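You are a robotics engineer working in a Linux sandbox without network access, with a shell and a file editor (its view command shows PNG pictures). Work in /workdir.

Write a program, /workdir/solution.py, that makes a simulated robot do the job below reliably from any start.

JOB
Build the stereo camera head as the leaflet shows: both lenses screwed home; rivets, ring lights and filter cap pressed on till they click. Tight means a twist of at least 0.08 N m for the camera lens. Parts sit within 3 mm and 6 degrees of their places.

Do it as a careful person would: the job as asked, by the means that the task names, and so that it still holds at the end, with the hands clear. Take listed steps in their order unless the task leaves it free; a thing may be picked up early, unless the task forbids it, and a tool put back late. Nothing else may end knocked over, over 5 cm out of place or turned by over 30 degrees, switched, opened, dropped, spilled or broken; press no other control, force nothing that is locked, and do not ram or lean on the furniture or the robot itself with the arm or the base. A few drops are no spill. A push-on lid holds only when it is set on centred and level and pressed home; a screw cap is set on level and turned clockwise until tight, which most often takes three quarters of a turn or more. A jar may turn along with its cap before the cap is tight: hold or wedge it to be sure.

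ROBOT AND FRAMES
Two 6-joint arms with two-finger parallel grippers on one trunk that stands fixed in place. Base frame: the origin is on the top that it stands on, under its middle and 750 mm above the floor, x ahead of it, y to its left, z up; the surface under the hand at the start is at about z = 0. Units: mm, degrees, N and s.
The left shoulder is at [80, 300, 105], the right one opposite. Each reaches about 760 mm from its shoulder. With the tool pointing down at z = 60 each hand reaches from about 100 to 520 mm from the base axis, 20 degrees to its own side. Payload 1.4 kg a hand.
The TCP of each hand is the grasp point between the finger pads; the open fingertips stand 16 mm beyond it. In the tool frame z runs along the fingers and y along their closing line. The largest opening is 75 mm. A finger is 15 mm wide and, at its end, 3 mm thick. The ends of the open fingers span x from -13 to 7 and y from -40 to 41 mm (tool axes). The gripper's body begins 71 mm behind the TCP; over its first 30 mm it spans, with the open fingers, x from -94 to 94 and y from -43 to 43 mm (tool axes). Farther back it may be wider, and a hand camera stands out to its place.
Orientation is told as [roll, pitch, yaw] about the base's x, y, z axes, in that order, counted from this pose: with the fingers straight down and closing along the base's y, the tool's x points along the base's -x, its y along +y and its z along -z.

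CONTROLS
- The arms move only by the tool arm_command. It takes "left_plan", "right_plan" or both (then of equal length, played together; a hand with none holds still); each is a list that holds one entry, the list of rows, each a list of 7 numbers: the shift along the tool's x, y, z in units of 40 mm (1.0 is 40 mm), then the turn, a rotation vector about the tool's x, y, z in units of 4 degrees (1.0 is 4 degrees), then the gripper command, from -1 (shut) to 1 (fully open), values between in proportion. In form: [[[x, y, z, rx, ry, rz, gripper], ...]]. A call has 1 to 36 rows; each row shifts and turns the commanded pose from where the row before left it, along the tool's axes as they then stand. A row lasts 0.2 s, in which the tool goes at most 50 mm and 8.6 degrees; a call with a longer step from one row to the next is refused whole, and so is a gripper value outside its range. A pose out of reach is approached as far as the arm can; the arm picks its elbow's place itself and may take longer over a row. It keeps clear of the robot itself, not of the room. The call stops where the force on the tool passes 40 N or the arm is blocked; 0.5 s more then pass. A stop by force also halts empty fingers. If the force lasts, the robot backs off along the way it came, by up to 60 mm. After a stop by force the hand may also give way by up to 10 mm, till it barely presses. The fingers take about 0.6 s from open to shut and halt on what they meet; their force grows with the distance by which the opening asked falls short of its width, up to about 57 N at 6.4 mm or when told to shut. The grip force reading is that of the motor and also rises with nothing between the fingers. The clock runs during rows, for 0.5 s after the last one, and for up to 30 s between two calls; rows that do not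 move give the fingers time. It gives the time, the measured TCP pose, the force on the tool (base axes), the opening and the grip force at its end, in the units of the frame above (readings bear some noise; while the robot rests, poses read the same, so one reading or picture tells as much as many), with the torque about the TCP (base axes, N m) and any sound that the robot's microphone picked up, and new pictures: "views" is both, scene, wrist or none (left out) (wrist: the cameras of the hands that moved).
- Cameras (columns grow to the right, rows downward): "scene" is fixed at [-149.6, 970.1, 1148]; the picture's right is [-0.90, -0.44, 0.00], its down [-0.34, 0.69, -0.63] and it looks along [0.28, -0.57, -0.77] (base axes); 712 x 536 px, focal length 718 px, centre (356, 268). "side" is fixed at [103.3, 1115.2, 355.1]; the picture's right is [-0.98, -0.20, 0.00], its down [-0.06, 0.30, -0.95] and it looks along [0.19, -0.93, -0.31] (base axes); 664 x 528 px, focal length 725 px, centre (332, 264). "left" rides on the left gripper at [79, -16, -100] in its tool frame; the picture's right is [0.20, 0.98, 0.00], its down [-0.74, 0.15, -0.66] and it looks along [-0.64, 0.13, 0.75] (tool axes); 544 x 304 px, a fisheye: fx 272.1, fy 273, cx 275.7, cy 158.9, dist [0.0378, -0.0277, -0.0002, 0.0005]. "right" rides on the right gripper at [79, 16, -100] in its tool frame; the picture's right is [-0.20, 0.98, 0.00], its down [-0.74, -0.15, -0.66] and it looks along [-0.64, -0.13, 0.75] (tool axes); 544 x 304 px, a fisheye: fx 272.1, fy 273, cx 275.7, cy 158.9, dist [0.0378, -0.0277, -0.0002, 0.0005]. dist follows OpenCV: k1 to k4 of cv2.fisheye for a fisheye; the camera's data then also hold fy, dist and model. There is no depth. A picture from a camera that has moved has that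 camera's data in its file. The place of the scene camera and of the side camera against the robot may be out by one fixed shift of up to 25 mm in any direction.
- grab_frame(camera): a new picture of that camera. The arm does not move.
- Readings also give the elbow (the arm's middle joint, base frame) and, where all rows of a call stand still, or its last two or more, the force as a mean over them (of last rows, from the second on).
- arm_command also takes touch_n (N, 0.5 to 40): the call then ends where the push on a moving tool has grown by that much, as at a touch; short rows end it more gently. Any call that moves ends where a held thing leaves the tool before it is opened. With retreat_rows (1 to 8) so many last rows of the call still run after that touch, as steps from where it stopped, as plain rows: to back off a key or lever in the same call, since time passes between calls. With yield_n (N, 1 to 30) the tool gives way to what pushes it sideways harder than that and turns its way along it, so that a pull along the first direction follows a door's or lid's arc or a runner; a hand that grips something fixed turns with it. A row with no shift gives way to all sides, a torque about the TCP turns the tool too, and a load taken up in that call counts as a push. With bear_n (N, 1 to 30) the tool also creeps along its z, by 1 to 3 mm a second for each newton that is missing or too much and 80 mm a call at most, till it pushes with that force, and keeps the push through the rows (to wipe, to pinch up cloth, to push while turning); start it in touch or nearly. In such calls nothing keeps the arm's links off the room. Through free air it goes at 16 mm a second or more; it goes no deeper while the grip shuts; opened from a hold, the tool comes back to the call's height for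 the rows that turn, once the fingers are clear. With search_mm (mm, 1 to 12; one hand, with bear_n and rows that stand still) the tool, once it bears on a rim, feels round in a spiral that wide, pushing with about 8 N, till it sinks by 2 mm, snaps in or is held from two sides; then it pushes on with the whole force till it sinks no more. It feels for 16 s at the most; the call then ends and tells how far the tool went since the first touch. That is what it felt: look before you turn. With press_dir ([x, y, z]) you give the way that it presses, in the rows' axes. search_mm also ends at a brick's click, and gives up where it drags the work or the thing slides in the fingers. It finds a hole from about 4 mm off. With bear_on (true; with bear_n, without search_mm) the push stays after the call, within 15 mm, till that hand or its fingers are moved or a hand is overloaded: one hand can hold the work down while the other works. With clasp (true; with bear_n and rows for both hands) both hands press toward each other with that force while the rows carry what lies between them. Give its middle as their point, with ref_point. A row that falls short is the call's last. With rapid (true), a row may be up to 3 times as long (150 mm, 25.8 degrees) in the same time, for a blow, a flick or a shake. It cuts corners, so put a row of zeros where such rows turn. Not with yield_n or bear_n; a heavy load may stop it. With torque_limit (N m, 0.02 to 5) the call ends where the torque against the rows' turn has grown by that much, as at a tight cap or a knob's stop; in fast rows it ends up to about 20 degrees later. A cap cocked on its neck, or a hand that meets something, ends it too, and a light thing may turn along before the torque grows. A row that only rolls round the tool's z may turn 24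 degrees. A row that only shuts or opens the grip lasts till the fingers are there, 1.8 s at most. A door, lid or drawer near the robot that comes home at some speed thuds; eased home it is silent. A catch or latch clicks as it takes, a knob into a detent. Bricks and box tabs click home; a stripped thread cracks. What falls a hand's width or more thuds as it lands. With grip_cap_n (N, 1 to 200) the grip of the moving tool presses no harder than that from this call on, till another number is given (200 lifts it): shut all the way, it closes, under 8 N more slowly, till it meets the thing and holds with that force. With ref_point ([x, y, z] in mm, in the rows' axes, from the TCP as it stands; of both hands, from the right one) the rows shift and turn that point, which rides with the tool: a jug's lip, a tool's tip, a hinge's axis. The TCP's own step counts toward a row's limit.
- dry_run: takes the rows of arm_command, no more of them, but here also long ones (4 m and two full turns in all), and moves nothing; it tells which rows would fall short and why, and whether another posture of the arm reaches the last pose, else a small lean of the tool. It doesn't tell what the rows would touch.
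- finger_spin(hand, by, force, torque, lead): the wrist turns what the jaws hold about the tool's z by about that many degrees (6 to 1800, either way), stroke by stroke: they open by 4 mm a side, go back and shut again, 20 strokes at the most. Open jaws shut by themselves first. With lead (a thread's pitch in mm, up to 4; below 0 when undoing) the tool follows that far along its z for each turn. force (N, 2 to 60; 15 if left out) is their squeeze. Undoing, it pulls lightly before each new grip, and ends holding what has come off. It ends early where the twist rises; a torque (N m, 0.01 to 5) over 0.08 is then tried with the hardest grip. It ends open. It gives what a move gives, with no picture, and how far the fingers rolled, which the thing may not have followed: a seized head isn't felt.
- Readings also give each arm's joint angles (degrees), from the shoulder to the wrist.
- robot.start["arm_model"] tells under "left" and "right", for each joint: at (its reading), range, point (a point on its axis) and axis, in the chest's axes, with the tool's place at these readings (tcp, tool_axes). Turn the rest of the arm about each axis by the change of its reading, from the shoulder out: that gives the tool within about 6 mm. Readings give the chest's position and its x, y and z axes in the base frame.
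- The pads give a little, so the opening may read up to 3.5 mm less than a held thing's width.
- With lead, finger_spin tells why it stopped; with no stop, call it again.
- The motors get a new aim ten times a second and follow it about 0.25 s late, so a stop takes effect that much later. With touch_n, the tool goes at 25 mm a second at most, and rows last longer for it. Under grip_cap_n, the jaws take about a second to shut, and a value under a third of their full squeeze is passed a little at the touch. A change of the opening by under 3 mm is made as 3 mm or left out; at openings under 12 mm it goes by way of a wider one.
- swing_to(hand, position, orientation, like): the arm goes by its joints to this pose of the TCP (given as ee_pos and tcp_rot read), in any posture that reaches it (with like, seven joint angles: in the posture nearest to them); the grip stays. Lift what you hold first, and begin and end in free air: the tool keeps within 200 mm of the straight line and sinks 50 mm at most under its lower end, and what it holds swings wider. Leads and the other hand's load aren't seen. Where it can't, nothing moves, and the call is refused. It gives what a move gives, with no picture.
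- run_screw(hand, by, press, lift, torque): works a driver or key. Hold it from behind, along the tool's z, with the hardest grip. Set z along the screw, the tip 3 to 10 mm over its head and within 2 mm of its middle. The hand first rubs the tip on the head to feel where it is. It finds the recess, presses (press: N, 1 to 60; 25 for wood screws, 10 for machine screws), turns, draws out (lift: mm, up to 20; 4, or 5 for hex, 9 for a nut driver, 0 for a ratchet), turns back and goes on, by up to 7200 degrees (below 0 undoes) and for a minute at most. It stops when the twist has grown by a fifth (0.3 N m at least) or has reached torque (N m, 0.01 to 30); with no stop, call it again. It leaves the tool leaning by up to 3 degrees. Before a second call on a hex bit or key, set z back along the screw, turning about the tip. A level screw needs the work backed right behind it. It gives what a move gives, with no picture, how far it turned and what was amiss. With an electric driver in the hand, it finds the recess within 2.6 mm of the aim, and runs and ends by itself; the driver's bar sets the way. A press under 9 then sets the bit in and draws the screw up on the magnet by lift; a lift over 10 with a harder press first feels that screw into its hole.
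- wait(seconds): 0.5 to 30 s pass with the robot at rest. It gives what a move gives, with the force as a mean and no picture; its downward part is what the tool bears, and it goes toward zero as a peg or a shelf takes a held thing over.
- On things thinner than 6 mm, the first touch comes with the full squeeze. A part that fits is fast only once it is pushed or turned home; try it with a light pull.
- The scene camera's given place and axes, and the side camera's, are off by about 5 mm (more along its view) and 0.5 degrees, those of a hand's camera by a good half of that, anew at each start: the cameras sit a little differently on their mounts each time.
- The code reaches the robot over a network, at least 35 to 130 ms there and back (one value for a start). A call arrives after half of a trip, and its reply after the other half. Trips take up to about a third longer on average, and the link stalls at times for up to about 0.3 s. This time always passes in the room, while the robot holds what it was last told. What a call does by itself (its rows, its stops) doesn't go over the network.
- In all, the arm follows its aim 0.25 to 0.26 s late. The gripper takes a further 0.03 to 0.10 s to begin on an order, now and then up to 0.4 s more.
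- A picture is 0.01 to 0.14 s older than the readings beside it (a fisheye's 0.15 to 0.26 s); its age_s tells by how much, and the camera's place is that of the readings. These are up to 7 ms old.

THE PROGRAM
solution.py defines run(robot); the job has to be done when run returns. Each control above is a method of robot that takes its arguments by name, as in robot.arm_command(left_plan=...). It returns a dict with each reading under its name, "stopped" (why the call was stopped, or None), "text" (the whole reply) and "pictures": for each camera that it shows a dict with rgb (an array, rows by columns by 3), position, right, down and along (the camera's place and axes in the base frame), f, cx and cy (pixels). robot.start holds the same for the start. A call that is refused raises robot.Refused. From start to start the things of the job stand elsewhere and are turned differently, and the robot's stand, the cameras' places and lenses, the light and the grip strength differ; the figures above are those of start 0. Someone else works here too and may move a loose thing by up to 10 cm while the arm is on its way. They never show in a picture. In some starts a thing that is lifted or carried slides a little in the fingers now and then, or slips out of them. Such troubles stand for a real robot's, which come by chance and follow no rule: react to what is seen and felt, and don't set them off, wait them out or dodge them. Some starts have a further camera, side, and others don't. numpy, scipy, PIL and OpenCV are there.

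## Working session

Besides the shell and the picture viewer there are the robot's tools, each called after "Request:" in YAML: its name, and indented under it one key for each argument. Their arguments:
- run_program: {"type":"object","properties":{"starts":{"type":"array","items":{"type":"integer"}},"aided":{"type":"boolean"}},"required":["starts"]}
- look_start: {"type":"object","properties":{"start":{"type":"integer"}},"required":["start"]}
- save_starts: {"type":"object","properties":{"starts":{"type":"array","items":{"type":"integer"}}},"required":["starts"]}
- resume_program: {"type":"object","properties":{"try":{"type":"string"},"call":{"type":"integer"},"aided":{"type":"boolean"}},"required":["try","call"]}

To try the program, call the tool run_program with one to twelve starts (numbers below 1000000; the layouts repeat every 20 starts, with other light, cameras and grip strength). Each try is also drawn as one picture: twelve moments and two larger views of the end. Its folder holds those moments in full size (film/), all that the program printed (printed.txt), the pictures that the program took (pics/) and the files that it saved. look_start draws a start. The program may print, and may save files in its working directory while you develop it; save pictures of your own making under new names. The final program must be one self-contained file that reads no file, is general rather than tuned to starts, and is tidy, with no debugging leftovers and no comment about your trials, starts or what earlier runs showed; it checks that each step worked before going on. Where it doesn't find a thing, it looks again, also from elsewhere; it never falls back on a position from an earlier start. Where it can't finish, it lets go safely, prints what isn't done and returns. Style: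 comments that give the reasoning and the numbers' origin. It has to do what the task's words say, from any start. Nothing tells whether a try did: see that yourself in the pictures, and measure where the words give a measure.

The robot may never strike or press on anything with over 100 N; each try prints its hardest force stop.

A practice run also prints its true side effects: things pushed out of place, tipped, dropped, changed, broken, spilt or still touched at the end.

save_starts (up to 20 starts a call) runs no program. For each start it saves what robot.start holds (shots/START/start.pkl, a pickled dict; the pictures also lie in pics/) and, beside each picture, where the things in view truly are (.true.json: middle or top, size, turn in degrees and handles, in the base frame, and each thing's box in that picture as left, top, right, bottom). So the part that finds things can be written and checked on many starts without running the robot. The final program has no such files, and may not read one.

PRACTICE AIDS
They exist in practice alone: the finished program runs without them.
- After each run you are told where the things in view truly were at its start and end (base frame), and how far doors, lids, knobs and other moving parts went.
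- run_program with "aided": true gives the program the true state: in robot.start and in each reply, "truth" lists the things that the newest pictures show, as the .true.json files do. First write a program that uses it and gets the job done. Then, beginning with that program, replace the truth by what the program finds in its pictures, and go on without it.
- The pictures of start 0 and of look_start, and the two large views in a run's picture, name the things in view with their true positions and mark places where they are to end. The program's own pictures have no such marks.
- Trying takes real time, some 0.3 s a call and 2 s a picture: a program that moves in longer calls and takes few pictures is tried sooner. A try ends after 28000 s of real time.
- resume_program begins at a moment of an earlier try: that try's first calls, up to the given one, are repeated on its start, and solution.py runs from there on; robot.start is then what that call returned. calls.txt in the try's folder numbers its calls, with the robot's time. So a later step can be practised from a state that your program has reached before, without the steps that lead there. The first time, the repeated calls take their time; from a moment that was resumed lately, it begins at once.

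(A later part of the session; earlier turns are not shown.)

```bash
cd /workdir && cat src/a_* src/b_* src/c_*
```

```text
import copy
import math
import re

import cv2
import numpy as np
from scipy.spatial.transform import Rotation

# ---------------------------------------------------------------------------------------------
# Poses are 4 x 4 matrices in mm. A "twist" is a shift in mm and a turn in degrees.
# ---------------------------------------------------------------------------------------------

FINGERS_DOWN = np.diag([-1.0, 1.0, -1.0])   # the tool's axes at roll = pitch = yaw = 0
UP = np.array([0.0, 0.0, 1.0])


def turn(vector):
    """Rotation matrix of a rotation vector in degrees."""
    return cv2.Rodrigues(np.radians(np.asarray(vector, float)))[0]


def turn_of(R):
    """Rotation vector in degrees of a rotation matrix."""
    return np.degrees(Rotation.from_matrix(R).as_rotvec())


def frame(p=(0, 0, 0), R=np.eye(3)):
    T = np.eye(4)
    T[:3, :3], T[:3, 3] = R, p
    return T


def flat(x=0.0, y=0.0, z=0.0, yaw=0.0):
    return frame((x, y, z), turn((0, 0, yaw)))


def inv(T):
    return frame(-T[:3, :3].T @ T[:3, 3], T[:3, :3].T)


def apply(T, points):
    return np.asarray(points, float) @ T[:3, :3].T + T[:3, 3]


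def moved(T, twist):
    """T shifted along and turned about the outer frame's axes, round its own origin."""
    return frame(T[:3, 3] + twist[:3], turn(twist[3:]) @ T[:3, :3])


def gap(A, B):
    """The twist that takes A to B."""
    return np.r_[B[:3, 3] - A[:3, 3], turn_of(B[:3, :3] @ A[:3, :3].T)]


def raised(T, dz):
    return frame(T[:3, 3] + dz * UP, T[:3, :3])


def wrap(angle, period=360.0):
    return (angle + period / 2) % period - period / 2


def yaw_of(T):
    """Heading of a thing or of the tool; the y axis serves for both."""
    return math.degrees(math.atan2(-T[0, 1], T[1, 1]))


def tilt_of(T):
    return math.degrees(math.acos(np.clip(T[2, 2], -1, 1)))


def norm(v):
    return float(np.linalg.norm(v))


def tool_down(p, yaw, pitch=0.0):
    """Tool pose with the fingers down; a pitch below 0 swings them away from the camera."""
    return frame(p, turn((0, 0, yaw)) @ turn((0, pitch, 0)) @ FINGERS_DOWN)


# ---------------------------------------------------------------------------------------------
# Shapes. Every part is a stack of upright prisms with holes; the fingers are convex hulls.
# An edge is cut into pieces of a few mm, and each piece is looked at in SUB places.
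# ---------------------------------------------------------------------------------------------

SUB = 4
PIECE = 4.0


def line_pieces(a, b, count=None):
    """Points and tangents, pieces x SUB x 3 each, of the straight edge from a to b."""
    a, b = np.asarray(a, float), np.asarray(b, float)
    count = count or max(1, round(norm(b - a) / PIECE))
    share = (np.arange(count * SUB).reshape(count, SUB, 1) + 0.5) / (count * SUB)
    points = a + share * (b - a)
    return points, np.broadcast_to((b - a) / norm(b - a), points.shape)


class Circle:
    def __init__(self, diameter, x=0.0, y=0.0):
        self.r, self.c = diameter / 2, np.array([x, y], float)

    def holds(self, p):
        return ((p[..., :2] - self.c) ** 2).sum(-1) < self.r ** 2

    def span(self, o, d):
        """From which t to which t the rays o + t d run inside."""
        o, d = o[:2] - self.c, d[:, :2]
        a, b = (d * d).sum(1) + 1e-12, d @ o
        half = np.sqrt(np.maximum(b * b - a * (o @ o - self.r ** 2), 0))
        return (-b - half) / a, (-b + half) / a

    def rim(self, z):
        count = max(8, min(round(2 * np.pi * self.r / 2.5), 20), round(2 * np.pi * self.r / PIECE))
        a = (np.arange(count * SUB).reshape(count, SUB) + 0.5) * 2 * np.pi / (count * SUB)
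        x, y, zero = np.cos(a), np.sin(a), 0 * a
        return [(np.stack([self.c[0] + self.r * x, self.c[1] + self.r * y, zero + z], -1),
                 np.stack([-y, x, zero], -1))]

    def corners(self):
        return []

    def flanks(self, eye):
        """Where the outline of the round side runs as seen from the eye."""
        v = eye[:2] - self.c
        if norm(v) < 1.05 * self.r:
            return []
        a, b = math.atan2(v[1], v[0]), math.acos(self.r / norm(v))
        return [self.c + self.r * np.array([math.cos(a + s), math.sin(a + s)]) for s in (b, -b)]


class Rectangle:
    def __init__(self, length, width, x=0.0, y=0.0):
        self.h, self.c = np.array([length, width], float) / 2, np.array([x, y], float)

    def holds(self, p):
        return (np.abs(p[..., :2] - self.c) < self.h).all(-1)

    def span(self, o, d):
        d = np.where(np.abs(d[:, :2]) < 1e-9, 1e-9, d[:, :2])
        a, b = (self.c - self.h - o[:2]) / d, (self.c + self.h - o[:2]) / d
        return np.minimum(a, b).max(1), np.maximum(a, b).min(1)

    def rim(self, z):
        c = self.corners()
        return [line_pieces(np.r_[c[i - 1], z], np.r_[c[i], z]) for i in range(4)]

    def corners(self):
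        return self.c + self.h * np.array([[1, 1], [-1, 1], [-1, -1], [1, -1]])


class Prism:
    """An outline drawn up from one height to another. weight says how far its edges are trusted."""

    def __init__(self, outline, foot, top, holes=(), weight=1.0):
        self.outline, self.foot, self.top, self.holes, self.weight = outline, foot, top, holes, weight

    def holds(self, p):
        inside = (p[..., 2] > self.foot) & (p[..., 2] < self.top) & self.outline.holds(p)
        for hole in self.holes:
            inside &= ~hole.holds(p)
        return inside

    def crossed(self, o, d, end):
        """How much of each ray, from t = 0 to end, lies in the material."""
        dz = np.where(np.abs(d[:, 2]) < 1e-9, 1e-9, d[:, 2])
        a, b = (self.foot - o[2]) / dz, (self.top - o[2]) / dz
        near, far = self.outline.span(o, d)
        near = np.maximum(np.maximum(near, np.minimum(a, b)), 0)
        far = np.minimum(np.minimum(far, np.maximum(a, b)), end)
        length = np.maximum(far - near, 0)
        for hole in self.holes:
            a, b = hole.span(o, d)
            length = length - np.maximum(np.minimum(b, far) - np.maximum(a, near), 0)
        return length

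    def shifted(self, offset):
        def carry(shape):
            other = copy.copy(shape)
            other.c = shape.c + offset[:2]
            return other
        return Prism(carry(self.outline), self.foot + offset[2], self.top + offset[2],
                     [carry(h) for h in self.holes], self.weight)


class Hull:
    """A convex solid between two rings of corners."""

    def __init__(self, first, second):
        self.rails = list(zip(first, second))


def hidden(solids, eye, points):
    """Which points the solids hide from the eye; the last 0.7 mm of a ray may graze its own edge."""
    d = points - eye
    reach = np.linalg.norm(d, axis=1)
    d = d / reach[:, None]
    covered = np.zeros(len(points), bool)
    for solid in solids:
        covered |= solid.crossed(eye, d, reach - 0.7) > 0.02
    return covered


class Body:
    """Prisms that move as one, with the edges that a picture can show of them."""

    def __init__(self, prisms):
        self.prisms = list(prisms)
        edges = []
        for prism in self.prisms:
            for shape in (prism.outline, *prism.holes) if prism.weight else ():
                runs = shape.rim(prism.top) + shape.rim(prism.foot)
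                runs += [line_pieces(np.r_[c, prism.foot], np.r_[c, prism.top]) for c in shape.corners()]
                edges += [(p, t, np.full(len(p), prism.weight)) for p, t in runs]
        points, tangents, weights = (np.concatenate(part) for part in zip(*edges))
        # Probe the four quadrants round each piece: one full is a ridge, three a groove (its
        # shade is soft, so it counts less), two or four a seam that no picture shows.
        t = tangents[:, 1]
        across = np.where(np.abs(t[:, 2:]) > 0.5, [1.0, 0, 0], np.cross(t, UP))
        over = np.cross(t, across)
        full = 0
        for a in (-0.1, 0.1):
            for b in (-0.1, 0.1):
                probe = points[:, 1] + a * across + b * over
                full = full + np.any([prism.holds(probe) for prism in self.prisms], axis=0)
        keep = full % 2 == 1
        self.edges = points[keep], tangents[keep], (weights * np.where(full == 3, 0.3, 1))[keep]

    def seen_from(self, eye):
        """Points, tangents and weights of the pieces that the body itself doesn't hide."""
        edges = [self.edges]
        for prism in self.prisms:
            if prism.weight and isinstance(prism.outline, Circle):
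                for c in prism.outline.flanks(eye):
                    p, t = line_pieces(np.r_[c, prism.foot], np.r_[c, prism.top])
                    edges.append((p, t, np.full(len(p), prism.weight)))
        points, tangents, weights = (np.concatenate(part) for part in zip(*edges))
        shown = ~hidden(self.prisms, eye, points[:, ::SUB - 1].reshape(-1, 3)).reshape(-1, 2).any(1)
        return points[shown], tangents[shown], weights[shown]


class Group:
    """Bodies that move as one, each with its pose in the group."""

    def __init__(self, members):
        self.members = members

    def seen_from(self, eye):
        edges = []
        for body, T in self.members:
            points, tangents, weights = body.seen_from(apply(inv(T), eye))
            edges.append((apply(T, points), tangents @ T[:3, :3].T, weights))
        points, tangents, weights = (np.concatenate(part) for part in zip(*edges))
        ends = points[:, ::SUB - 1].reshape(-1, 3)
        covered = np.any([hidden(body.prisms, apply(inv(T), eye), apply(inv(T), ends)) for body, T in self.members], 0)
        shown = ~covered.reshape(-1, 2).any(1)
        return points[shown], tangents[shown], weights[shown]


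class Fingers:
    """Both fingers in the tool's frame, as the hand camera's pictures show them: wedges 13 mm wide
    and 2.8 mm thick at the tip, with an upright front and a back that slopes away from the camera."""

    TIP = 16.0
    LEVELS = [(TIP, -7.0, 2.8, 2.8), (-10.7, -30.7, 7.5, 5.0), (-52.0, -68.0, 24.3, 14.0), (-66.0, -68.0, 25.5, 14.0)]
    FRONT = 5.9     # LEVELS: z, x of the back, thickness at the front and at the back

    def __init__(self, opening, margin=0.0):
        self.hulls, runs = [], []
        for side in (1, -1):
            def at(x, y, z):
                return np.array([x, side * (opening / 2 + y), z])
            rings = [[at(self.FRONT + margin, -margin, z), at(self.FRONT + margin, front + margin, z),
                      at(back - margin, -margin, z), at(back - margin, rear + margin, z)]
                     for z, back, front, rear in self.LEVELS]
            for corner in rings[0]:
                corner[2] += margin
            self.hulls += [Hull(a, b) for a, b in zip(rings, rings[1:])]
            tip, knee, root = rings[:3]
            runs += [line_pieces(tip[0], tip[1]), line_pieces(tip[0], tip[2]), line_pieces(tip[1], knee[1]),
                     line_pieces(knee[1], (2 * root[1] + knee[1]) / 3), line_pieces(tip[2], knee[2])]
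        points, tangents = (np.concatenate(part) for part in zip(*runs))
        self.edges = points, tangents, np.ones(len(points))

    def seen_from(self, eye):
        return self.edges

    def points(self):
        """Points along the corners of both fingers."""
        return np.array([a + s * (b - a) for hull in self.hulls for a, b in hull.rails for s in np.arange(6) / 6])


# ---------------------------------------------------------------------------------------------
# Pictures, and the fit of a body's edges to them.
# ---------------------------------------------------------------------------------------------

GRAIN = 1.6             # a step of fewer grey levels per pixel than this may be the picture's grain
WAYS = 8                # directions of edges that the search tells apart
BLURS = (6, 3, 1.5)     # pixels by which an edge may be missed in the search's three rounds
# Colours are told against the white table's, which takes out light and colour cast: the
# logarithms of lightness, red over green and blue over green, and how far each strays.
COLOURS = {
    "slate": ((-1.0, -0.14, 0.16), (0.7, 0.11, 0.12)),
    "green": ((-1.15, -0.7, -0.35), (0.8, 0.42, 0.3)),
    "black": ((-2.35, -0.03, 0.05), (1.05, 0.16, 0.22)),
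    "brass": ((-1.2, 0.2, -0.9), (0.9, 0.22, 0.58)),
    "pale": ((-0.1, -0.045, 0.05), (0.5, 0.045, 0.045)),
    "grey": ((-0.7, -0.05, 0.07), (0.7, 0.12, 0.15)),
    "glass": ((-1.45, -0.3, 0.5), (0.8, 0.25, 0.24)),
    "orange": ((-0.8, 0.6, -0.7), (0.8, 0.3, 0.5)),
    "purple": ((-1.2, 0.4, 0.95), (0.8, 0.35, 0.5)),
}


def step_size(slope):
    """Size of a change of colour. Hue counts double: shade and gloss hardly alter it."""
    grey = slope.mean(-1, keepdims=True)
    return np.sqrt(grey[..., 0] ** 2 + 4 * ((slope - grey) ** 2).mean(-1))


class View:
    """One picture. camera is the camera's pose (x right, y down, z along) in the working frame."""

    def __init__(self, picture, camera=None):
        self.rgb = picture["rgb"].astype(np.float32)
        self.height, self.width = self.rgb.shape[:2]
        self.f = np.array([picture["f"], picture.get("fy", picture["f"])])
        self.c = np.array([picture["cx"], picture["cy"]])
        self.dist = picture.get("dist")
        if camera is None:
            axes = np.c_[picture["right"], picture["down"], picture["along"]]
            camera = frame(picture["position"], Rotation.from_matrix(axes).as_matrix())
        self.camera = camera
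        self.blind = np.pad(np.zeros((self.height - 8, self.width - 8), bool), 4, constant_values=True)
        self.maps, self.colours = None, {}
        some = self.rgb[20:250:4, 30:-30:4].reshape(-1, 3)
        low, high = np.percentile(some.mean(1), [75, 95])   # the table, without gloss or shade
        self.white = some[(some.mean(1) >= low) & (some.mean(1) <= high)].mean(0)

    def pixels(self, p):
        """Where points given in the camera's frame show."""
        if self.dist is None:
            return p[..., :2] / np.maximum(p[..., 2:], 1e-3) * self.f + self.c
        r = np.hypot(p[..., 0], p[..., 1]) + 1e-9
        a = np.minimum(np.arctan2(r, p[..., 2]), 1.45)
        k, s = self.dist, a * a
        bent = a * (1 + s * (k[0] + s * (k[1] + s * (k[2] + s * k[3]))))
        return p[..., :2] * (bent / r)[..., None] * self.f + self.c

    def project(self, points):
        return self.pixels(apply(inv(self.camera), points))

    def rays(self, uv):
        """Unit rays in the camera's frame."""
        m = (np.asarray(uv, float) - self.c) / self.f
        if self.dist is None:
            d = np.concatenate([m, np.ones(m.shape[:-1] + (1,))], -1)
            return d / np.linalg.norm(d, axis=-1, keepdims=True)
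        bent = np.linalg.norm(m, axis=-1, keepdims=True) + 1e-9
        k, a = self.dist, bent
        for _ in range(6):
            s = a * a
            a = bent / (1 + s * (k[0] + s * (k[1] + s * (k[2] + s * k[3]))))
        return np.concatenate([m / bent * np.sin(a), np.cos(a)], -1)

    def on_plane(self, uv, z):
        d = self.rays(uv) @ self.camera[:3, :3].T
        return self.camera[:3, 3] + d * (z - self.camera[2, 3]) / np.minimum(d[..., 2:], -1e-3)

    def at(self, uv):
        """Rows and columns of the nearest pixels."""
        at = (uv + 0.5).astype(int)
        return at[..., 1].clip(0, self.height - 1), at[..., 0].clip(0, self.width - 1)

    def sample(self, uv):
        rows = uv.reshape(-1, uv.shape[-2], 2).astype(np.float32)
        return cv2.remap(self.rgb, rows, None, cv2.INTER_LINEAR, borderMode=cv2.BORDER_REPLICATE).reshape(*uv.shape[:-1], 3)

    def shows(self, points, others=()):
        """Which points lie in the picture and behind none of the other bodies (each with its pose)."""
        shown = ~self.blind[self.at(self.project(points))]
        for body, T in others:
            shown[shown] = ~hidden(body.prisms, apply(inv(T), self.camera[:3, 3]), apply(inv(T), points[shown]))
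        return shown

    def outline(self, body, T, others=()):
        """The pieces of a body at pose T that this picture shows: points, tangents and weights."""
        points, tangents, weights = body.seen_from(apply(inv(T), self.camera[:3, 3]))
        keep = self.shows(apply(T, points[:, ::SUB - 1].reshape(-1, 3)), others).reshape(-1, 2).all(1)
        return points[keep], tangents[keep], weights[keep]

    def mask(self, hulls, to_camera):
        """Go blind to where these hulls show."""
        cover = np.zeros(self.blind.shape, np.uint8)
        for hull in hulls:
            # Straight edges bend in a fisheye, so the points between the corners are drawn too.
            share = np.linspace(0, 1, 7)
            chain = [np.concatenate([a + s * (b - a) for a, b in hull.rails]).reshape(-1, 3) for s in share]
            for near, far in zip(chain, chain[1:]):
                uv = self.pixels(apply(to_camera, np.r_[near, far]))
                cv2.fillConvexPoly(cover, cv2.convexHull(uv.round().astype(np.int32)), 1)
        self.blind |= cover > 0

    def colour(self, names):
        """How well each pixel matches any of these colours, 0 to 1."""
        if not self.colours:
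            r, g, b = np.log((cv2.GaussianBlur(self.rgb, (0, 0), 1.2) + 6) / (self.white + 6)).transpose(2, 0, 1)
            tone = np.stack([(r + g + b) / 3, r - g, b - g], -1)
            for name, (middle, stray) in COLOURS.items():
                self.colours[name] = (1 / (1 + (((tone - middle) / stray) ** 2).sum(-1) ** 3)).astype(np.float32)
        return np.max([self.colours[name] for name in names], axis=0)

    def traces(self, T, points, tangents):
        """Pixels and unit normals of edge points of a body at pose T."""
        to_camera = inv(self.camera) @ T
        uv = self.pixels(apply(to_camera, points))
        along = self.pixels(apply(to_camera, points + 0.1 * tangents)) - uv
        along /= np.linalg.norm(along, axis=-1, keepdims=True) + 1e-9
        return uv, along[..., ::-1] * [-1, 1]

    def steps(self, uv, normals, reach):
        """How sharply the colour changes across each piece, at offsets of half a pixel out to reach."""
        offsets = np.arange(-reach - 1.5, reach + 1.6, 0.5)
        profile = self.sample(uv[:, :, None] + normals[:, :, None] * offsets[:, None]).mean(1)
        slope = (profile[:, 4:] + profile[:, 3:-1] - profile[:, 1:-3] - profile[:, :-4]) / 3
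        return offsets[2:-2], step_size(slope)

    def edge_maps(self):
        """For each blur and direction: how clearly an edge runs that way near each pixel, 0 to 1."""
        if self.maps is None:
            smooth = cv2.GaussianBlur(self.rgb, (0, 0), 0.9)
            dx, dy = (cv2.Sobel(smooth, cv2.CV_32F, k, 1 - k, scale=1 / 8) for k in (1, 0))
            xx, yy = step_size(dx) ** 2, step_size(dy) ** 2
            xy = (step_size(dx + dy) ** 2 - xx - yy) / 2
            size = np.sqrt(xx + yy)
            clear = np.maximum(size - 1.0, 0) / (size + 3.0)
            sharp = []
            for a in np.arange(WAYS) * np.pi / WAYS:
                c, s = math.cos(a), math.sin(a)
                sharp.append(clear * ((c * c * xx + 2 * c * s * xy + s * s * yy) / (xx + yy + 1e-6)) ** 3)
            self.maps = []
            for blur in BLURS:
                reach = np.ones((2 * int(blur / 2) + 1,) * 2, np.uint8)
                self.maps.append(np.array([cv2.GaussianBlur(cv2.dilate(m, reach), (0, 0), blur / 3) for m in sharp]))
        return self.maps


def nearest_steps(view, uv, normals, reach):
    """For each piece the offset in pixels of the likeliest edge, and its strength (0 for none)."""
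    offsets, step = view.steps(uv, normals, reach)
    middle = step[:, 1:-1]
    peak = (middle >= step[:, :-2]) & (middle > step[:, 2:]) & (middle > GRAIN)
    merit = np.where(peak, np.sqrt(middle) * np.exp(-0.5 * (offsets[1:-1] / (0.7 * reach)) ** 2), 0)
    k, rows = merit.argmax(1) + 1, np.arange(len(uv))
    a, b, c = step[rows, k - 1], step[rows, k], step[rows, k + 1]
    offset = offsets[k] + 0.25 * (a - c) / np.minimum(a - 2 * b + c, -1e-6)
    found = merit.max(1) > 0
    return np.where(found, offset, 0), np.where(found, b, 0)


class Fit:
    """A body's pose as a picture shows it. share: how much of the edges looked for was found.
    information and pull are the picture's own evidence: the curvature and slope of its cost."""

    def __init__(self, pose, share=0.0, count=0, information=np.zeros((6, 6)), pull=np.zeros(6)):
        self.pose, self.share, self.count, self.information, self.pull = pose, share, count, information, pull


def spread(shift, rise, tilt, yaw):
    """Covariance of a twist from its standard deviations in mm and degrees."""
    return np.diag(np.square([shift, shift, rise, tilt, tilt, yaw], dtype=float))


def pixel_slopes(view, T, points):
    """How the pixels of a body's points go with a twist of the body."""
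    uv = view.project(apply(T, points))
    return np.stack([(view.project(apply(moved(T, 0.01 * e), points)) - uv) / 0.01 for e in np.eye(6)], -1)


def refine(view, body, T, doubt, others=(), reaches=(3, 2, 2, 1.5), prior=None):
    """Draw a body's edges onto the picture's. doubt: covariance of its pose round prior."""
    prior = T if prior is None else prior
    stiffness = np.linalg.inv(doubt)
    for turn_no, reach in enumerate(reaches):
        if turn_no % 2 == 0:
            points, tangents, weights = view.outline(body, T, others)
            if len(points) < 6:
                return Fit(T)
            shifts = pixel_slopes(view, T, points.mean(1))
        uv, normals = view.traces(T, points, tangents)
        slopes = np.einsum("nk,nkj->nj", normals.mean(1), shifts)
        offset, strength = nearest_steps(view, uv, normals, reach)
        # A clear edge is placed to 0.5 px, counting what its neighbours share; a faint one worse.
        trust = weights * strength ** 2 / (strength ** 2 + 4.0 ** 2) / 0.5 ** 2
        pull, twist = gap(T, prior), np.zeros(6)
        for width in (1.0, 0.6, 0.4, 0.4):
            w = trust / (1 + ((offset - slopes @ twist) / (width * reach)) ** 2) ** 2
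            information = slopes.T @ (slopes * w[:, None])
            twist = np.linalg.solve(information + stiffness, slopes.T @ (w * offset) + stiffness @ pull)
        T = moved(T, twist)
    agree = strength / (strength + 1.0) * np.exp(-0.5 * ((offset - slopes @ twist) / 0.7) ** 2)
    return Fit(T, float(agree @ weights / weights.sum()), len(points), information, stiffness @ gap(prior, T))


def search(view, body, T, doubt, others=(), tries=3):
    """Find a body that may lie many pixels from T: try poses at random within the doubt, breed the
    best against ever sharper edge maps, and refine the few that differ."""
    points, tangents, weights = view.outline(body, T, others)
    if len(points) < 8:
        return Fit(T)
    random = np.random.default_rng(0)
    some = random.permutation(np.flatnonzero(weights >= 0.5 * weights.max()))[:160]
    uv, normals = (a[:, 1] for a in view.traces(T, points[some], tangents[some]))
    shifts = pixel_slopes(view, T, points[some, 1])
    slopes = np.einsum("nk,nkj->nj", normals, shifts)
    metric, stiffness = slopes.T @ slopes / len(some), np.linalg.inv(doubt)
    way = np.round(np.arctan2(normals[:, 1], normals[:, 0]) * WAYS / np.pi).astype(int) % WAYS
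    twists = random.multivariate_normal(np.zeros(6), 1.3 * doubt, 3000)
    for level, (blur, keep) in enumerate(zip(BLURS, (40, 24, 24))):
        rows, columns = view.at(uv + np.tensordot(twists, shifts, (1, 2)))
        merit = view.edge_maps()[level][way, rows, columns]
        merit = merit.mean(1) - 0.002 * ((twists @ stiffness) * twists).sum(1)
        best = []
        for twist in twists[np.argsort(-merit)[:600]]:
            # Near copies of a better pose would crowd out the other candidates.
            if len(best) < keep and all((twist - b) @ metric @ (twist - b) > (0.7 * blur) ** 2 for b in best):
                best.append(twist)
        step = np.linalg.inv(stiffness + metric / (0.45 * blur) ** 2)
        twists = (np.array(best)[:, None] + random.multivariate_normal(np.zeros(6), step, 60)).reshape(-1, 6)
    fits = [refine(view, body, moved(T, twist), doubt, others, prior=T) for twist in best[:tries]]
    return max(fits, key=lambda f: f.share * min(1, f.count / (0.6 * len(points)))
               - 0.002 * gap(T, f.pose) @ stiffness @ gap(T, f.pose))


def tint(view, kind, poses, others=(), gloss=()):
    """Three measures, 0 to 1, for a thing at each pose: how well the colours on it suit, how well
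    its own colour sets it off from the ground, and the share of its top that the picture shows."""
    def colours(points, names):
        at = np.einsum("pij,nj->pni", poses[:, :3, :3], points) + poses[:, None, :3, 3]
        shown = view.shows(at.reshape(-1, 3), others).reshape(at.shape[:2])
        return view.colour(names)[view.at(view.project(at))], shown

    def mean(values, shown, guess):
        return ((values * shown).sum(1) + guess) / (shown.sum(1) + 1)

    on, shown = colours(kind.spots, [*kind.colours, *gloss])
    # Its side hides the ground on one side of it or the air beside its top on the other.
    low, low_shown = colours(np.c_[kind.margin, np.zeros(len(kind.margin))], kind.colours[:1])
    high, high_shown = colours(np.c_[kind.margin, np.full(len(kind.margin), kind.height)], kind.colours[:1])
    key = np.minimum(mean(*colours(kind.spots, kind.colours[:1]), 0) / 0.3, 1)
    return mean(on, shown, 0.3), key * (1 - mean(np.minimum(low, high), low_shown & high_shown, 0.5)), shown.mean(1)


def scan(view, kind, centre, radius, z):
    """Poses of an upright thing at this height within radius of the centre whose colours suit, best first."""
    steps = np.arange(-radius, radius + 1, kind.size / 8)
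    places = np.array([(centre[0] + x, centre[1] + y, z) for x in steps for y in steps if math.hypot(x, y) <= radius])
    # Only places that are near enough to be made out, and have the thing's colour nearby, are tried.
    near = cv2.dilate(view.colour(kind.colours[:1]) * ~view.blind, np.ones((kind.size // 2 + 1,) * 2, np.uint8))
    tops = places + kind.spots[:, 2].mean() * UP
    uv = view.project(tops)
    likely = (near[view.at(uv)] > 0.5) & (np.abs(uv - view.c) < view.c + kind.size / 4).all(1)
    places = places[likely & (np.linalg.norm(tops - view.camera[:3, 3], axis=1) < 260 + 1.5 * kind.size)]
    if not len(places):
        return []
    merits, poses = [], []
    for yaw in range(0, kind.period or 1, 15):
        batch = np.tile(flat(yaw=yaw), (len(places), 1, 1))
        batch[:, :3, 3] = places
        suit, apart, shown = tint(view, kind, batch)
        merits.append(suit / kind.match * apart * np.minimum(shown / 0.5, 1))
        poses.append(batch)
    merits, poses = np.concatenate(merits), np.concatenate(poses)
    best = []
    while merits.max() > 0.48 and len(best) < 6:
        best.append(poses[merits.argmax()])
        merits = merits * (np.linalg.norm(poses[:, :2, 3] - best[-1][:2, 3], axis=1) > min(0.8 * kind.size, 60))
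    return best
```

```bash
cd /workdir && cat src/d_* src/e_* src/f_*
```

```text
# ---------------------------------------------------------------------------------------------
# The kit, measured in close pictures. Each part's origin is the middle of its underside.
# ---------------------------------------------------------------------------------------------

CORNERS = [(a * 90.6, b * 32.5) for a, b in ((1, 1), (-1, -1), (1, -1), (-1, 1))]     # of the rivets, crosswise
LENS_X = 50.0           # either lens's axis; the pins stand 16.5 mm to both sides of it
FLOOR_Z, SOCKET_Z, STANDOFF_Z, PIN_Z, WALL_Z = 18.3, 25.9, 26.1, 39.9, 42.0
BOARD_T, MOUNT_H, PLATE_T, LENS_H, SHANK, THREAD = 2.5, 26.0, 3.5, 32.0, 16.0, 7.0


class Grasp:
    """The tool's pose in a part's frame, the width that the fingers close on, and a cost for second choices."""

    def __init__(self, point, heading, width, cost=0.0):
        self.pose, self.width, self.cost = tool_down(point, heading), width, cost


class Kind:
    """A sort of thing. colours: the first is its own, the others may show on it too.
    period: the turn after which it looks the same (0: round). rest: the height at which it is laid out.
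    socket: how much of it then stands in a socket of the tray. match: how well the colours suit at best."""

    def __init__(self, name, prisms, colours, size, period, rest, grips, socket=0.0, match=0.9):
        self.name, self.body, self.colours, self.size, self.match = name, Body(prisms), colours.split(), size, match
        self.socket, self.stowed = socket, Body([prism for prism in prisms if prism.top > socket])
        self.period, self.rest = period, rest
        self.grasps = [Grasp(point, heading + a, *more) for point, heading, *more in grips
                       for a in range(0, 360, 180 if period else 20)]
        self.height = max(prism.top for prism in prisms)
        rims = np.concatenate([p[:, 1] for prism in prisms for p, _ in prism.outline.rim(0)])[:, :2]
        self.half = np.abs(rims).max(0)
        # Spots lie on its top faces; the margin runs round it and through its large holes.
        grid = np.stack(np.meshgrid(*[np.linspace(-0.85, 0.85, 7)] * 2), -1).reshape(-1, 2) * self.half
        tops = np.max([prism.top * prism.holds(np.c_[grid, np.full(len(grid), prism.top - 0.01)]) for prism in prisms], 0)
        self.spots = np.c_[grid, tops][tops > 0]
        a = np.arange(16) * np.pi / 8
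        around = np.c_[np.cos(a), np.sin(a)]
        around /= np.abs(around).max(1, keepdims=True) if period else 1
        self.margin = np.array([*(around * (self.half + 4 + 0.06 * size))]
                               + [hole.c for hole in prisms[0].holes for _ in range(3) if hole.r > 10])


def pin_holes():
    return [Circle(5.2, x, 0) for x in (16.5, -16.5)]


HOUSING = Kind(
    "housing",
    [Prism(Rectangle(200, 86), 0, FLOOR_Z), Prism(Rectangle(200, 86), FLOOR_Z, WALL_Z, [Rectangle(194.6, 80.6)]),
     Prism(Rectangle(27, 27), FLOOR_Z, SOCKET_Z, [Rectangle(21.5, 21.5)])]
    + [Prism(Rectangle(15, 15, np.sign(x) * 89.8, np.sign(y) * 32.8), FLOOR_Z, WALL_Z - 0.05, [Circle(6.5, x, y)])
       for x, y in CORNERS]
    + [Prism(Circle(diameter, side * LENS_X + x, 0), foot, top) for side in (1, -1) for x in (16.5, -16.5)
       for diameter, foot, top in ((8.55, FLOOR_Z, STANDOFF_Z), (3.0, STANDOFF_Z, PIN_Z))],
    "slate black brass green", size=120, period=180, rest=0, grips=[((0, y, 41), 0, 2.7) for y in (41.6, -41.6)])
# Boards and mounts are best held by their ends: a pin that meets one then can't swing it in the fingers.
BOARD = Kind(
    "sensor board",
    [Prism(Rectangle(44, 36), 0, BOARD_T, pin_holes()), Prism(Rectangle(10, 8), BOARD_T, BOARD_T + 0.15)],
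    "green", size=44, period=180, rest=16,
    grips=[((0, 0, 12), 90, 44), ((0, 0, 12), 0, 36, 120), ((0, 0, 15.8), 90, 44, 300), ((0, 0, 15.8), 0, 36, 420)])
MOUNT = Kind(
    "lens mount",
    [Prism(Rectangle(42, 30), 0, 11.7, pin_holes() + [Circle(16.4)]), Prism(Circle(27), 11.7, MOUNT_H, [Circle(16.4)])],
    "black", size=42, period=180, rest=4, grips=[((0, 0, 18.5), 90, 42), ((0, 0, 18.5), 0, 30, 120)], match=0.6)
# The projector's bevels glint, which puts their edges off, so those count for little.
PROJECTOR = Kind(
    "dot projector",
    [Prism(Rectangle(19.5, 19.5), 0, 21.6), Prism(Rectangle(19.5, 19.5), 21.6, 22.6, weight=0.15),
     Prism(Circle(13.9), 22.6, 39.3), Prism(Circle(13.9), 39.3, 40.3, weight=0.3), Prism(Circle(7.8), 42.3, 42.5)],
    "brass black orange", size=28, period=90, rest=4, grips=[((0, 0, 26.5), a, 20) for a in (0, 90)], match=0.55)
PLATE = Kind(
    "face plate",
    [Prism(Rectangle(200, 86), 0, PLATE_T, [Circle(28.4, LENS_X, 0), Circle(28.4, -LENS_X, 0), Circle(15.3)]
           + [Circle(7.15, x, y) for x, y in CORNERS])]
    + [Prism(Rectangle(44, 5.6, 0, y), PLATE_T, 19.1) for y in (40.1, -40.1)],
    "pale", size=120, period=180, rest=18, grips=[((0, y, 22), 0, 5.6) for y in (40.1, -40.1)])
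# A rivet's socket is as wide as its head, so the fingertips stay 6 mm over it.
RIVET = Kind(
    "rivet", [Prism(Circle(14.8), SHANK, 29), Prism(Circle(6), 0.3, SHANK)],
    "orange", size=16, period=0, rest=6, grips=[((0, 0, 38), 0, 14.8)], socket=SHANK)
LENS = Kind(
    "lens", [Prism(Circle(26.3), THREAD, 27.3), Prism(Circle(23.5), 27.3, LENS_H - 0.2),
             Prism(Circle(18.4), LENS_H - 0.2, LENS_H), Prism(Circle(16), 0, THREAD)],
    "glass grey black", size=26, period=0, rest=6, grips=[((0, 0, 29.5), 0, 26.3)], socket=THREAD, match=0.75)
CAP = Kind(
    "filter cap", [Prism(Circle(22.5), 0, 14.7)],
    "purple", size=24, period=0, rest=4, grips=[((0, 0, 20.5), 0, 22.5)])
RING = Kind(
    "ring light", [Prism(Circle(48), 0, 11.8, [Circle(28.5)])],
    "pale", size=48, period=0, rest=4, grips=[((0, 0, 19.5), 0, 48)], match=0.75)


# ---------------------------------------------------------------------------------------------
# What is believed of the room: one Kalman filter holds the poses of the things and the errors
# of the arms' readings. Every fit of a thing in a hand camera's picture corrects both.
# ---------------------------------------------------------------------------------------------

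class Thing:
    """A part. local is its pose in the room, or in the frame of the tool or housing that holds it."""

    def __init__(self, kind):
        self.kind, self.body, self.local, self.holder, self.slot = kind, kind.stowed, np.eye(4), None, None
        self.known = False      # whether it is taken to be at that pose
        self.sure = False       # whether a second picture has borne that out
        self.seated = False     # whether it sits in its place in the housing
        self.last_seen = None   # where, before it went missing
        self.home = None        # where to put it back
        self.arm = None         # the arm that has handled it
        self.failed = []        # grasps that didn't work

    @property
    def pose(self):
        return self.holder.pose @ self.local if self.holder else self.local

    def correct(self, twist):
        self.local = moved(self.local, twist)


def lever(offset):
    """Turns a twist about one point into the twist about another that lies at this offset."""
    x, y, z = np.radians(offset)
    A = np.eye(6)
    A[:3, 3:] = [[0, z, -y], [-z, 0, x], [y, -x, 0]]
    return A


def both(R):
    """Turns the axes of a twist."""
    return np.kron(np.eye(2), R)


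class Belief:
    def __init__(self):
        self.members, self.covariance = [], np.zeros((0, 0))
        self.latched = False    # whether the last sound was a catch taking, not one letting go again

    def reset(self, member, doubt):
        """Know this much of an arm or a thing, and nothing of its ties to the others."""
        if member.slot is None:
            member.slot = slice(len(self.covariance), len(self.covariance) + len(doubt))
            self.members.append(member)
            self.covariance = np.pad(self.covariance, (0, len(doubt)))
        self.covariance[member.slot], self.covariance[:, member.slot] = 0, 0
        self.loosen(member, doubt)

    def loosen(self, member, doubt):
        self.covariance[member.slot, member.slot] += doubt

    def fade(self, member, keep, doubt):
        """Keep only a share of what is known; the rest falls back to the given doubt."""
        self.covariance[member.slot] *= keep[:, None]
        self.covariance[:, member.slot] *= keep
        self.loosen(member, doubt * (1 - keep ** 2))

    def link(self, arm, thing):
        """How the thing's pose, as the arm's camera sees it, hangs on the filter's state."""
        H = np.zeros((6, len(self.covariance)))
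        H[:, thing.slot] = both(thing.holder.pose[:3, :3]) if thing.holder else np.eye(6)
        if isinstance(thing.holder, Thing):
            H[:, thing.holder.slot] = lever(thing.pose[:3, 3] - thing.holder.pose[:3, 3])
        if thing.holder is not arm:
            H[:, arm.slot] = -lever(thing.pose[:3, 3] - arm.pose[:3, 3]) @ arm.error_slopes()
        return H

    def doubt(self, arm, thing):
        H = self.link(arm, thing)
        return H @ self.covariance @ H.T + spread(0.1, 0.1, 0.05, 0.05)

    def learn(self, arm, thing, fit):
        # However many edges agree, blur and the model's own faults leave 0.1 mm, and a quarter
        # of a pixel in the apparent size, which tells the distance and the tilt.
        sight = fit.pose[:3, 3] - arm.camera[:3, 3]
        slant = 0.1 + 10 / thing.kind.size
        floor = spread(0.1, 0.1, slant, slant)
        floor[:3, :3] += np.outer(sight, sight) * (0.25 * norm(sight) / (272 * thing.kind.size)) ** 2
        H, P = self.link(arm, thing), self.covariance
        gain = P @ H.T @ np.linalg.inv(np.eye(6) + fit.information @ (H @ P @ H.T + floor))
        change = gain @ (fit.information @ gap(thing.pose, fit.pose) + fit.pull)
        P = P - gain @ fit.information @ H @ P
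        self.covariance = (P + P.T) / 2
        for member in self.members:
            member.correct(change[member.slot])


# ---------------------------------------------------------------------------------------------
# The arms. Paths are planned in joint angles, so that each joint's friction can be allowed for.
# ---------------------------------------------------------------------------------------------

JOINTS = [0, 1, 3, 4, 5, 6]     # the third of the seven readings stands for no joint
STICK = np.array([0.25, 0.8, 0.45, 0.53, 0.53, 0.4])     # degrees by which a moving joint trails its aim
# Errors of the readings: six joint zeros (degrees), the tool's length, and a rest of play and
# bending (a twist) that is new in every posture.
ERRORS = np.diag(np.square([1.2, 1.5, 1.5, 3.5, 2.5, 1.5, 4.0, 0.8, 0.8, 0.8, 0.25, 0.25, 0.25]))
STIFFNESS = np.array([80.0, 80, 80, 10, 10, 10])       # N m per radian, from pushes on the table
CLEAR = 108.0           # height of the TCP on its way: a held part then passes over the tallest thing
RACK_ROW = 256          # below this row a hand camera sees only its own gripper
WIDEST = 75.0
HAND = np.array([(x, y, -86) for x in (-94, 0, 100) for y in (-43, 43)])    # outline of body and camera
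# The leaflet stands loose between the trays: its foot beyond this x and within these y, leaning back this much.
STAND_X, STAND_Y, STAND_LEAN = 360, 480, 0.45


class Setback(Exception):
    """A step did not work out."""


class Chain:
    """An arm's kinematics as its readings have it."""

    def __init__(self, start, side):
        model, chest = start["arm_model"][side], np.array(start["chest position"])
        self.at, self.range = np.array(model["at"])[JOINTS], np.array(model["range"])[JOINTS]
        self.points = np.array(model["point"])[JOINTS] + chest
        self.axes = np.array(model["axis"], float)[JOINTS]
        self.axes /= np.linalg.norm(self.axes, axis=1, keepdims=True)
        axes = Rotation.from_matrix(np.array(model["tool_axes"]).T).as_matrix()
        self.tool = frame(np.array(model["tcp"]) + chest, axes)

    def forward(self, q):
        """The tool's pose, and its twist for a degree of each joint."""
        T, axes, points = np.eye(4), [], []
        for axis, point, angle in zip(self.axes, self.points, q - self.at):
            axes.append(T[:3, :3] @ axis)
            points.append(apply(T, point))
            R = turn(axis * angle)
            T = T @ frame(point - R @ point, R)
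        T = T @ self.tool
        return T, np.vstack([np.radians(np.cross(axes, T[:3, 3] - np.array(points))).T, np.transpose(axes)])

    def solve(self, T, q):
        """The joint angles near q that give this pose, or None."""
        q = np.array(q, float)
        for _ in range(40):
            now, slopes = self.forward(q)
            miss = gap(now, T)
            if np.abs(miss).max() < 2e-3:
                return np.r_[q[:5], wrap(q[5])]
            step = np.linalg.solve(slopes.T @ slopes + 1e-4 * np.eye(6), slopes.T @ miss)
            q += step * min(1, 20 / np.abs(step).max())
        return None

    def room(self, q):
        """Degrees to the nearest joint stop."""
        return -90.0 if q is None else min((q - self.range[:, 0]).min(), (self.range[:, 1] - q).min())


class Arm:
    """q is what the joints read, aim the pose last commanded; pose is where the tool truly is."""

    def __init__(self, robot, side, belief):
        self.robot, self.side, self.belief, self.slot = robot, side, belief, None
        self.chain = Chain(robot.start, side)
        self.base = self.chain.points[0, :2]
        self.errors, self.q = np.zeros(13), self.chain.at
        belief.reset(self, ERRORS)
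        self.take(robot.start)
        self.aim, self.aim_known, self.last_look = self.reading, False, self.reading
        self.stick, self.sag, self.way = STICK.copy(), np.zeros(6), np.zeros(6)
        self.opening, self.held, self.grasp, self.parked = WIDEST, None, None, False
        self.force = np.zeros(3)
        picture = robot.start["pictures"][side]
        self.mount, self.cast = inv(self.reading) @ View(picture).camera, np.ones(3)

    # -- where the tool is

    def take(self, reply):
        turned = Rotation.from_euler("xyz", reply[self.side + "_tcp_rot"], degrees=True).as_matrix()
        self.reply, self.reading = reply, frame(reply[self.side + "_ee_pos"], turned @ FINGERS_DOWN)
        self.q = self.chain.solve(self.reading, np.array(reply[self.side + "_joint angles"])[JOINTS])
        self.width = reply[self.side + "_grip_width"]
        for sound in re.findall(r"\b(snap|click|pop)", reply["text"]):
            self.belief.latched = sound != "pop"
        self.pose = self.place(self.q)

    def place(self, q):
        return moved(self.chain.forward(q + self.errors[:6])[0] @ frame((0, 0, self.errors[6])), self.errors[7:])

    def joints(self, T, near=None):
        """What the joints must read for the tool to be truly at T; None if nothing will do."""
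        if near is None:
            q = np.array([0.0, 10, 100, 70, 90, 0])
            ahead = self.chain.forward(q)[1][5]     # which way the first and last joints turn the tool
            q[0], q[5] = self.bearing(T) * ahead[0], self.twist(T) * ahead[5]
        else:
            q = near + self.errors[:6]
        q = self.chain.solve(moved(T, -self.errors[7:]) @ frame((0, 0, -self.errors[6])), q)
        return None if q is None else q - self.errors[:6]

    def bearing(self, T):
        return math.degrees(math.atan2(T[1, 3] - self.base[1], T[0, 3] - self.base[0]))

    def twist(self, T):
        """About how far the last joint is turned with the tool at T."""
        return wrap(yaw_of(T) - self.bearing(T))

    def room(self, T):
        return self.chain.room(self.joints(T))

    def error_slopes(self):
        return np.c_[self.chain.forward(self.q + self.errors[:6])[1], np.r_[self.pose[:3, 2], 0, 0, 0], np.eye(6)]

    def correct(self, change):
        self.errors = self.errors + change
        self.pose = self.place(self.q)

    @property
    def camera(self):
        return self.pose @ self.mount

    def look(self, fingers=False):
        """A new picture. The farther the arm has come, the less its last play and bending hold."""
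        way = gap(self.last_look, self.reading)
        keep = np.r_[np.ones(7), np.full(6, 0.85 * math.exp(-(norm(way[:3]) + 2 * norm(way[3:])) / 150))]
        self.belief.fade(self, keep, ERRORS)
        self.correct(self.errors * (keep - 1))
        self.last_look = self.reading
        view = View(self.robot.grab_frame(camera=self.side)["pictures"][self.side], self.camera)
        view.blind[RACK_ROW:] = True
        if not fingers:
            view.mask(Fingers(self.width, 0.8).hulls, inv(self.mount))
            view.white = self.cast * view.white.mean()
        return view

    def find_mount(self):
        """The camera sits some mm off its told place; the open fingers in its picture tell how."""
        view = self.look(fingers=True)
        fit = search(view, Fingers(self.width), self.pose, spread(2.5, 2.5, 0.3, 0.3))
        self.cast = view.white / view.white.mean()      # it stays, and this picture is mostly table
        log('mount', fit.share, gap(self.mount, inv(fit.pose) @ self.camera))  # DEV
        if fit.share > 0.55:
            self.mount = inv(fit.pose) @ self.camera
        return fit.share > 0.55

    # -- moving

    def command(self, rows, **options):
        """Send rows of shift and turn (mm, degrees), each with the opening (mm)."""
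        plan = [[*(row[:3] / 40).tolist(), *(row[3:6] / 4).tolist(), float(row[6] / 37.5 - 1)] for row in np.array(rows)]
        try:
            self.take(self.robot.arm_command(**{self.side + "_plan": [plan]}, **options))
        except self.robot.Refused as why:
            self.forget_aim()
            raise Setback(f"the {self.side} arm refused to move: {why}")
        self.parked = False
        if self.reply["stopped"] or "out of reach" in self.reply["text"]:
            self.forget_aim()
        return self.reply

    def forget_aim(self):
        self.aim, self.aim_known, self.way, self.force = self.reading, False, np.zeros(6), np.zeros(3)
        self.stick, self.sag = STICK.copy(), np.zeros(6)

    def still(self, count):
        return [np.r_[np.zeros(6), self.opening]] * count

    def give(self, q, force):
        """Degrees by which the soft joints' aims must lead for the held part to exert this force."""
        T, slopes = self.chain.forward(q)
        point = T[:3, :3] @ self.held.local[:3, 3] if self.held else np.zeros(3)
        return np.degrees(np.degrees(lever(point) @ slopes)[:3].T @ force / 1000 / STIFFNESS)

    def play(self, path, free=True, rest=2, force=None, **options):
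        """Run through joint angles, a row each, leading every joint by what it will trail.
        In free air the miss at the end teaches how much that is. Meanwhile the force on the
        surroundings (N) goes over to the one given, and stays."""
        rows, last = [], self.q
        forces = np.linspace(self.force, self.force if force is None else force, len(path) + 1)[1:]
        for q, self.force in zip(path, forces):
            self.way = np.clip(self.way + (q - last) / 0.25, -1, 1)
            lead = self.sag + self.way * self.stick + self.give(q, self.force)
            aim = self.chain.forward(np.clip(q + lead, *(self.chain.range + [0.3, -0.3]).T))[0]
            step = gap(self.aim, aim)
            count = math.ceil(max(norm(step[:3]) / 48, norm(step[3:]) / 8.4, 1))    # the limits of a row
            start = self.aim
            for k in range(1, count + 1):
                aim = moved(start, step * k / count)
                change = inv(self.aim) @ aim
                rows.append(np.r_[change[:3, 3], turn_of(change[:3, :3]), self.opening])
                self.aim = aim
            last = q
        rows += self.still(rest)
        for first in range(0, len(rows), 36):
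            if self.command(rows[first:first + 36], **options)["stopped"]:
                if free:
                    raise Setback(f"the {self.side} arm was stopped: {self.reply['stopped']}")
                return
        if free and np.abs(last - self.q).max() > 4:
            self.forget_aim()
            raise Setback(f"the {self.side} arm fell short")
        if free and np.abs(last - self.q).max() < 1.0:      # a greater miss has another cause
            miss = (last - self.q) * (np.abs(self.way) == 1)
            self.sag = np.clip(self.sag + 0.35 * miss, -1, 1)
            self.stick = np.clip(self.stick + 0.2 * miss * self.way, 0.1, 1.3)

    def line(self, T, speed=120.0, start=None):
        """Joint angles to T that start and end softly, and take a held part straight (speed in mm/s)."""
        q = self.q if start is None else start
        ride = self.held.local if self.held else np.eye(4)
        origin = self.place(q) @ ride
        way, path = gap(origin, T @ ride), []
        count = math.ceil(max(norm(way[:3]) / speed, norm(way[3:]) / 25, 0.2) / 0.2)
        for k in range(1, count + 1):
            q = self.joints(moved(origin, way * (1 - math.cos(math.pi * k / count)) / 2) @ inv(ride), q)
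            if self.chain.room(q) < 0:
                raise Setback(f"the {self.side} arm can't reach {T[:3, 3].round()}")
            path.append(q)
        return path

    def sweep(self, q, start, bend=0.0):
        """Joint angles from start to q, all joints together, off the straight way by bend in the middle."""
        way = gap(self.place(start), self.place(q))
        count = math.ceil(max(norm(way[:3]) / 28, np.abs(q - start).max() / 6, norm(way[3:]) / 5, 1))
        shares = (1 - np.cos(np.pi * np.arange(1, count + 1) / count)) / 2
        return [start + (q - start) * s + bend * 4 * s * (1 - s) for s in shares]

    def leaning(self, T):
        """T, or where the wrist's stop forbids it, T with the fingers swung outward."""
        outward = turn((0, 0, self.bearing(T))) @ [0, -1.0, 0]
        for lean in range(0, 41, 4):
            leant = moved(T, np.r_[0, 0, 0, lean * outward])
            if self.room(leant) > 2:
                return leant
        raise Setback(f"the {self.side} arm can't reach {T[:3, 3].round()}")

    def move(self, T, speed=120.0, **options):
        self.play(self.line(T, speed), **options)

    def push(self, force, rows=4):
        """Stay in place, and go over to exerting this force."""
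        self.play([self.q] * rows, free=False, force=force)

    def rise(self):
        """Go straight up until nothing is in the way, and make sure of the commanded pose."""
        path = self.line(self.leaning(raised(self.pose, CLEAR - self.pose[2, 3]))) if self.pose[2, 3] < CLEAR - 3 else []
        if self.aim_known:
            return path
        self.play(path, free=False, rest=1)
        self.forget_aim()
        self.pin_aim()
        return []

    def overhang(self, T):
        """How far the hand at T, or what it holds, reaches into where the leaflet may stand."""
        points = HAND
        if self.held:
            points = np.r_[HAND, apply(self.held.local, self.held.kind.margin @ np.eye(2, 3))]
        x, y, z = apply(T, points).T
        return np.max(x - STAND_LEAN * z - STAND_X, where=np.abs(y) < STAND_Y, initial=0)

    def keep_in(self, path):
        """The same way between the same ends, but drawn back from the leaflet, by ramps of 10 mm a row."""
        poses, rows = [self.place(q) for q in path], np.arange(len(path))
        back = ([self.overhang(T) for T in poses] - 10 * np.abs(rows[:, None] - rows)).max(1)
        inner = [self.joints(flat(x=-by) @ T, q) for by, T, q in zip(back, poses, path)]
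        if any(self.chain.room(q) < -3 for q in inner):
            raise Setback(f"the {self.side} arm can't get past the leaflet")
        going = self.line(self.place(inner[0]), start=path[0]) if back[0] > 3 else []
        coming = self.line(poses[-1], start=inner[-1]) if back[-1] > 3 else []
        return going + inner[1:] + coming

    def travel(self, T):
        """Go to T over everything: up, across, and down."""
        over = self.leaning(raised(T, max(CLEAR - T[2, 3], 0)))
        path = self.rise()
        start, end = path[-1] if path else self.q, self.joints(over)
        bend = 0.0
        if abs(end[0] - start[0]) > 35:     # on a long swing the arm draws in to 250 mm from its base
            middle = self.place((start + end) / 2)
            out = middle[:2, 3] - self.base
            middle = tool_down((*(self.base + out * min(1, 250 / norm(out))), CLEAR + 8), yaw_of(middle))
            bend = self.joints(middle, (start + end) / 2) - (start + end) / 2
        path += self.keep_in([start] + self.sweep(end, start, bend))
        self.play(path + self.line(self.leaning(T), start=path[-1]))
        self.pin_aim()

    def park(self):
        if not self.parked:
            outward = np.sign(self.base[1])
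            self.travel(tool_down((*(self.base + [190, 130 * outward]), 130), 35 * outward))
            self.parked = True

    def pin_aim(self):
        """Rows are steps from a commanded pose that no reading tells, and that creeps by some
        0.4 mm on a long way. A swing to where it should be sets it outright."""
        angles = Rotation.from_matrix(self.aim[:3, :3] @ FINGERS_DOWN).as_euler("xyz", degrees=True)
        try:
            self.take(self.robot.swing_to(hand=self.side, position=self.aim[:3, 3].tolist(), orientation=angles.tolist()))
            self.aim_known = True
        except self.robot.Refused as why:
            log('swing refused', why)  # DEV
            pass

    def run_up(self, q, point):
        """Joint angles about 9 mm over q, with every joint well outside its sticking band."""
        T = self.place(q)
        slopes = (lever(apply(T, point) - T[:3, 3]) @ self.chain.forward(q)[1])[:3]
        random = np.random.default_rng(0)
        steps = random.uniform(1.1, 2.2, (3000, 6)) * random.choice([-1, 1], (3000, 6))
        steps[:, 1] = np.abs(steps[:, 1]) * np.sign(slopes[2, 1])   # the shoulder comes down last
        cost = np.linalg.norm((steps @ slopes.T - 9 * UP) * [1, 1, 0.5], axis=1)
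        inside = ((q + steps > self.chain.range[:, 0] + 1) & (q + steps < self.chain.range[:, 1] - 1)).all(1)
        return steps[np.argmin(cost + 10 * ~inside)]

    def settle(self, T, points, within, tries=6):
        """Bring points of the tool to their places for the pose T. Sticking joints move in jerks of
        a mm or more, but after a soft run-up they land within about 0.35 mm: so try and try again."""
        q = self.joints(T, self.q)
        if self.chain.room(q) < 0:
            raise Setback(f"the {self.side} arm can't reach {T[:3, 3].round()}")
        back = self.run_up(q, np.mean(points, 0))
        for _ in range(tries):
            self.play(self.line(self.place(q + back)) + [q + back * (1 - k / 6) ** 2 for k in range(7)])
            miss = apply(self.pose, points) - apply(T, points)
            if norm(miss[:, :2]) / math.sqrt(len(miss)) < within and abs(miss[:, 2].mean()) < 1.0:
                break

    def grip(self, opening, squeeze=200):
        self.opening = float(np.clip(opening, 0, WIDEST))
        self.command(self.still(3), grip_cap_n=squeeze)
```

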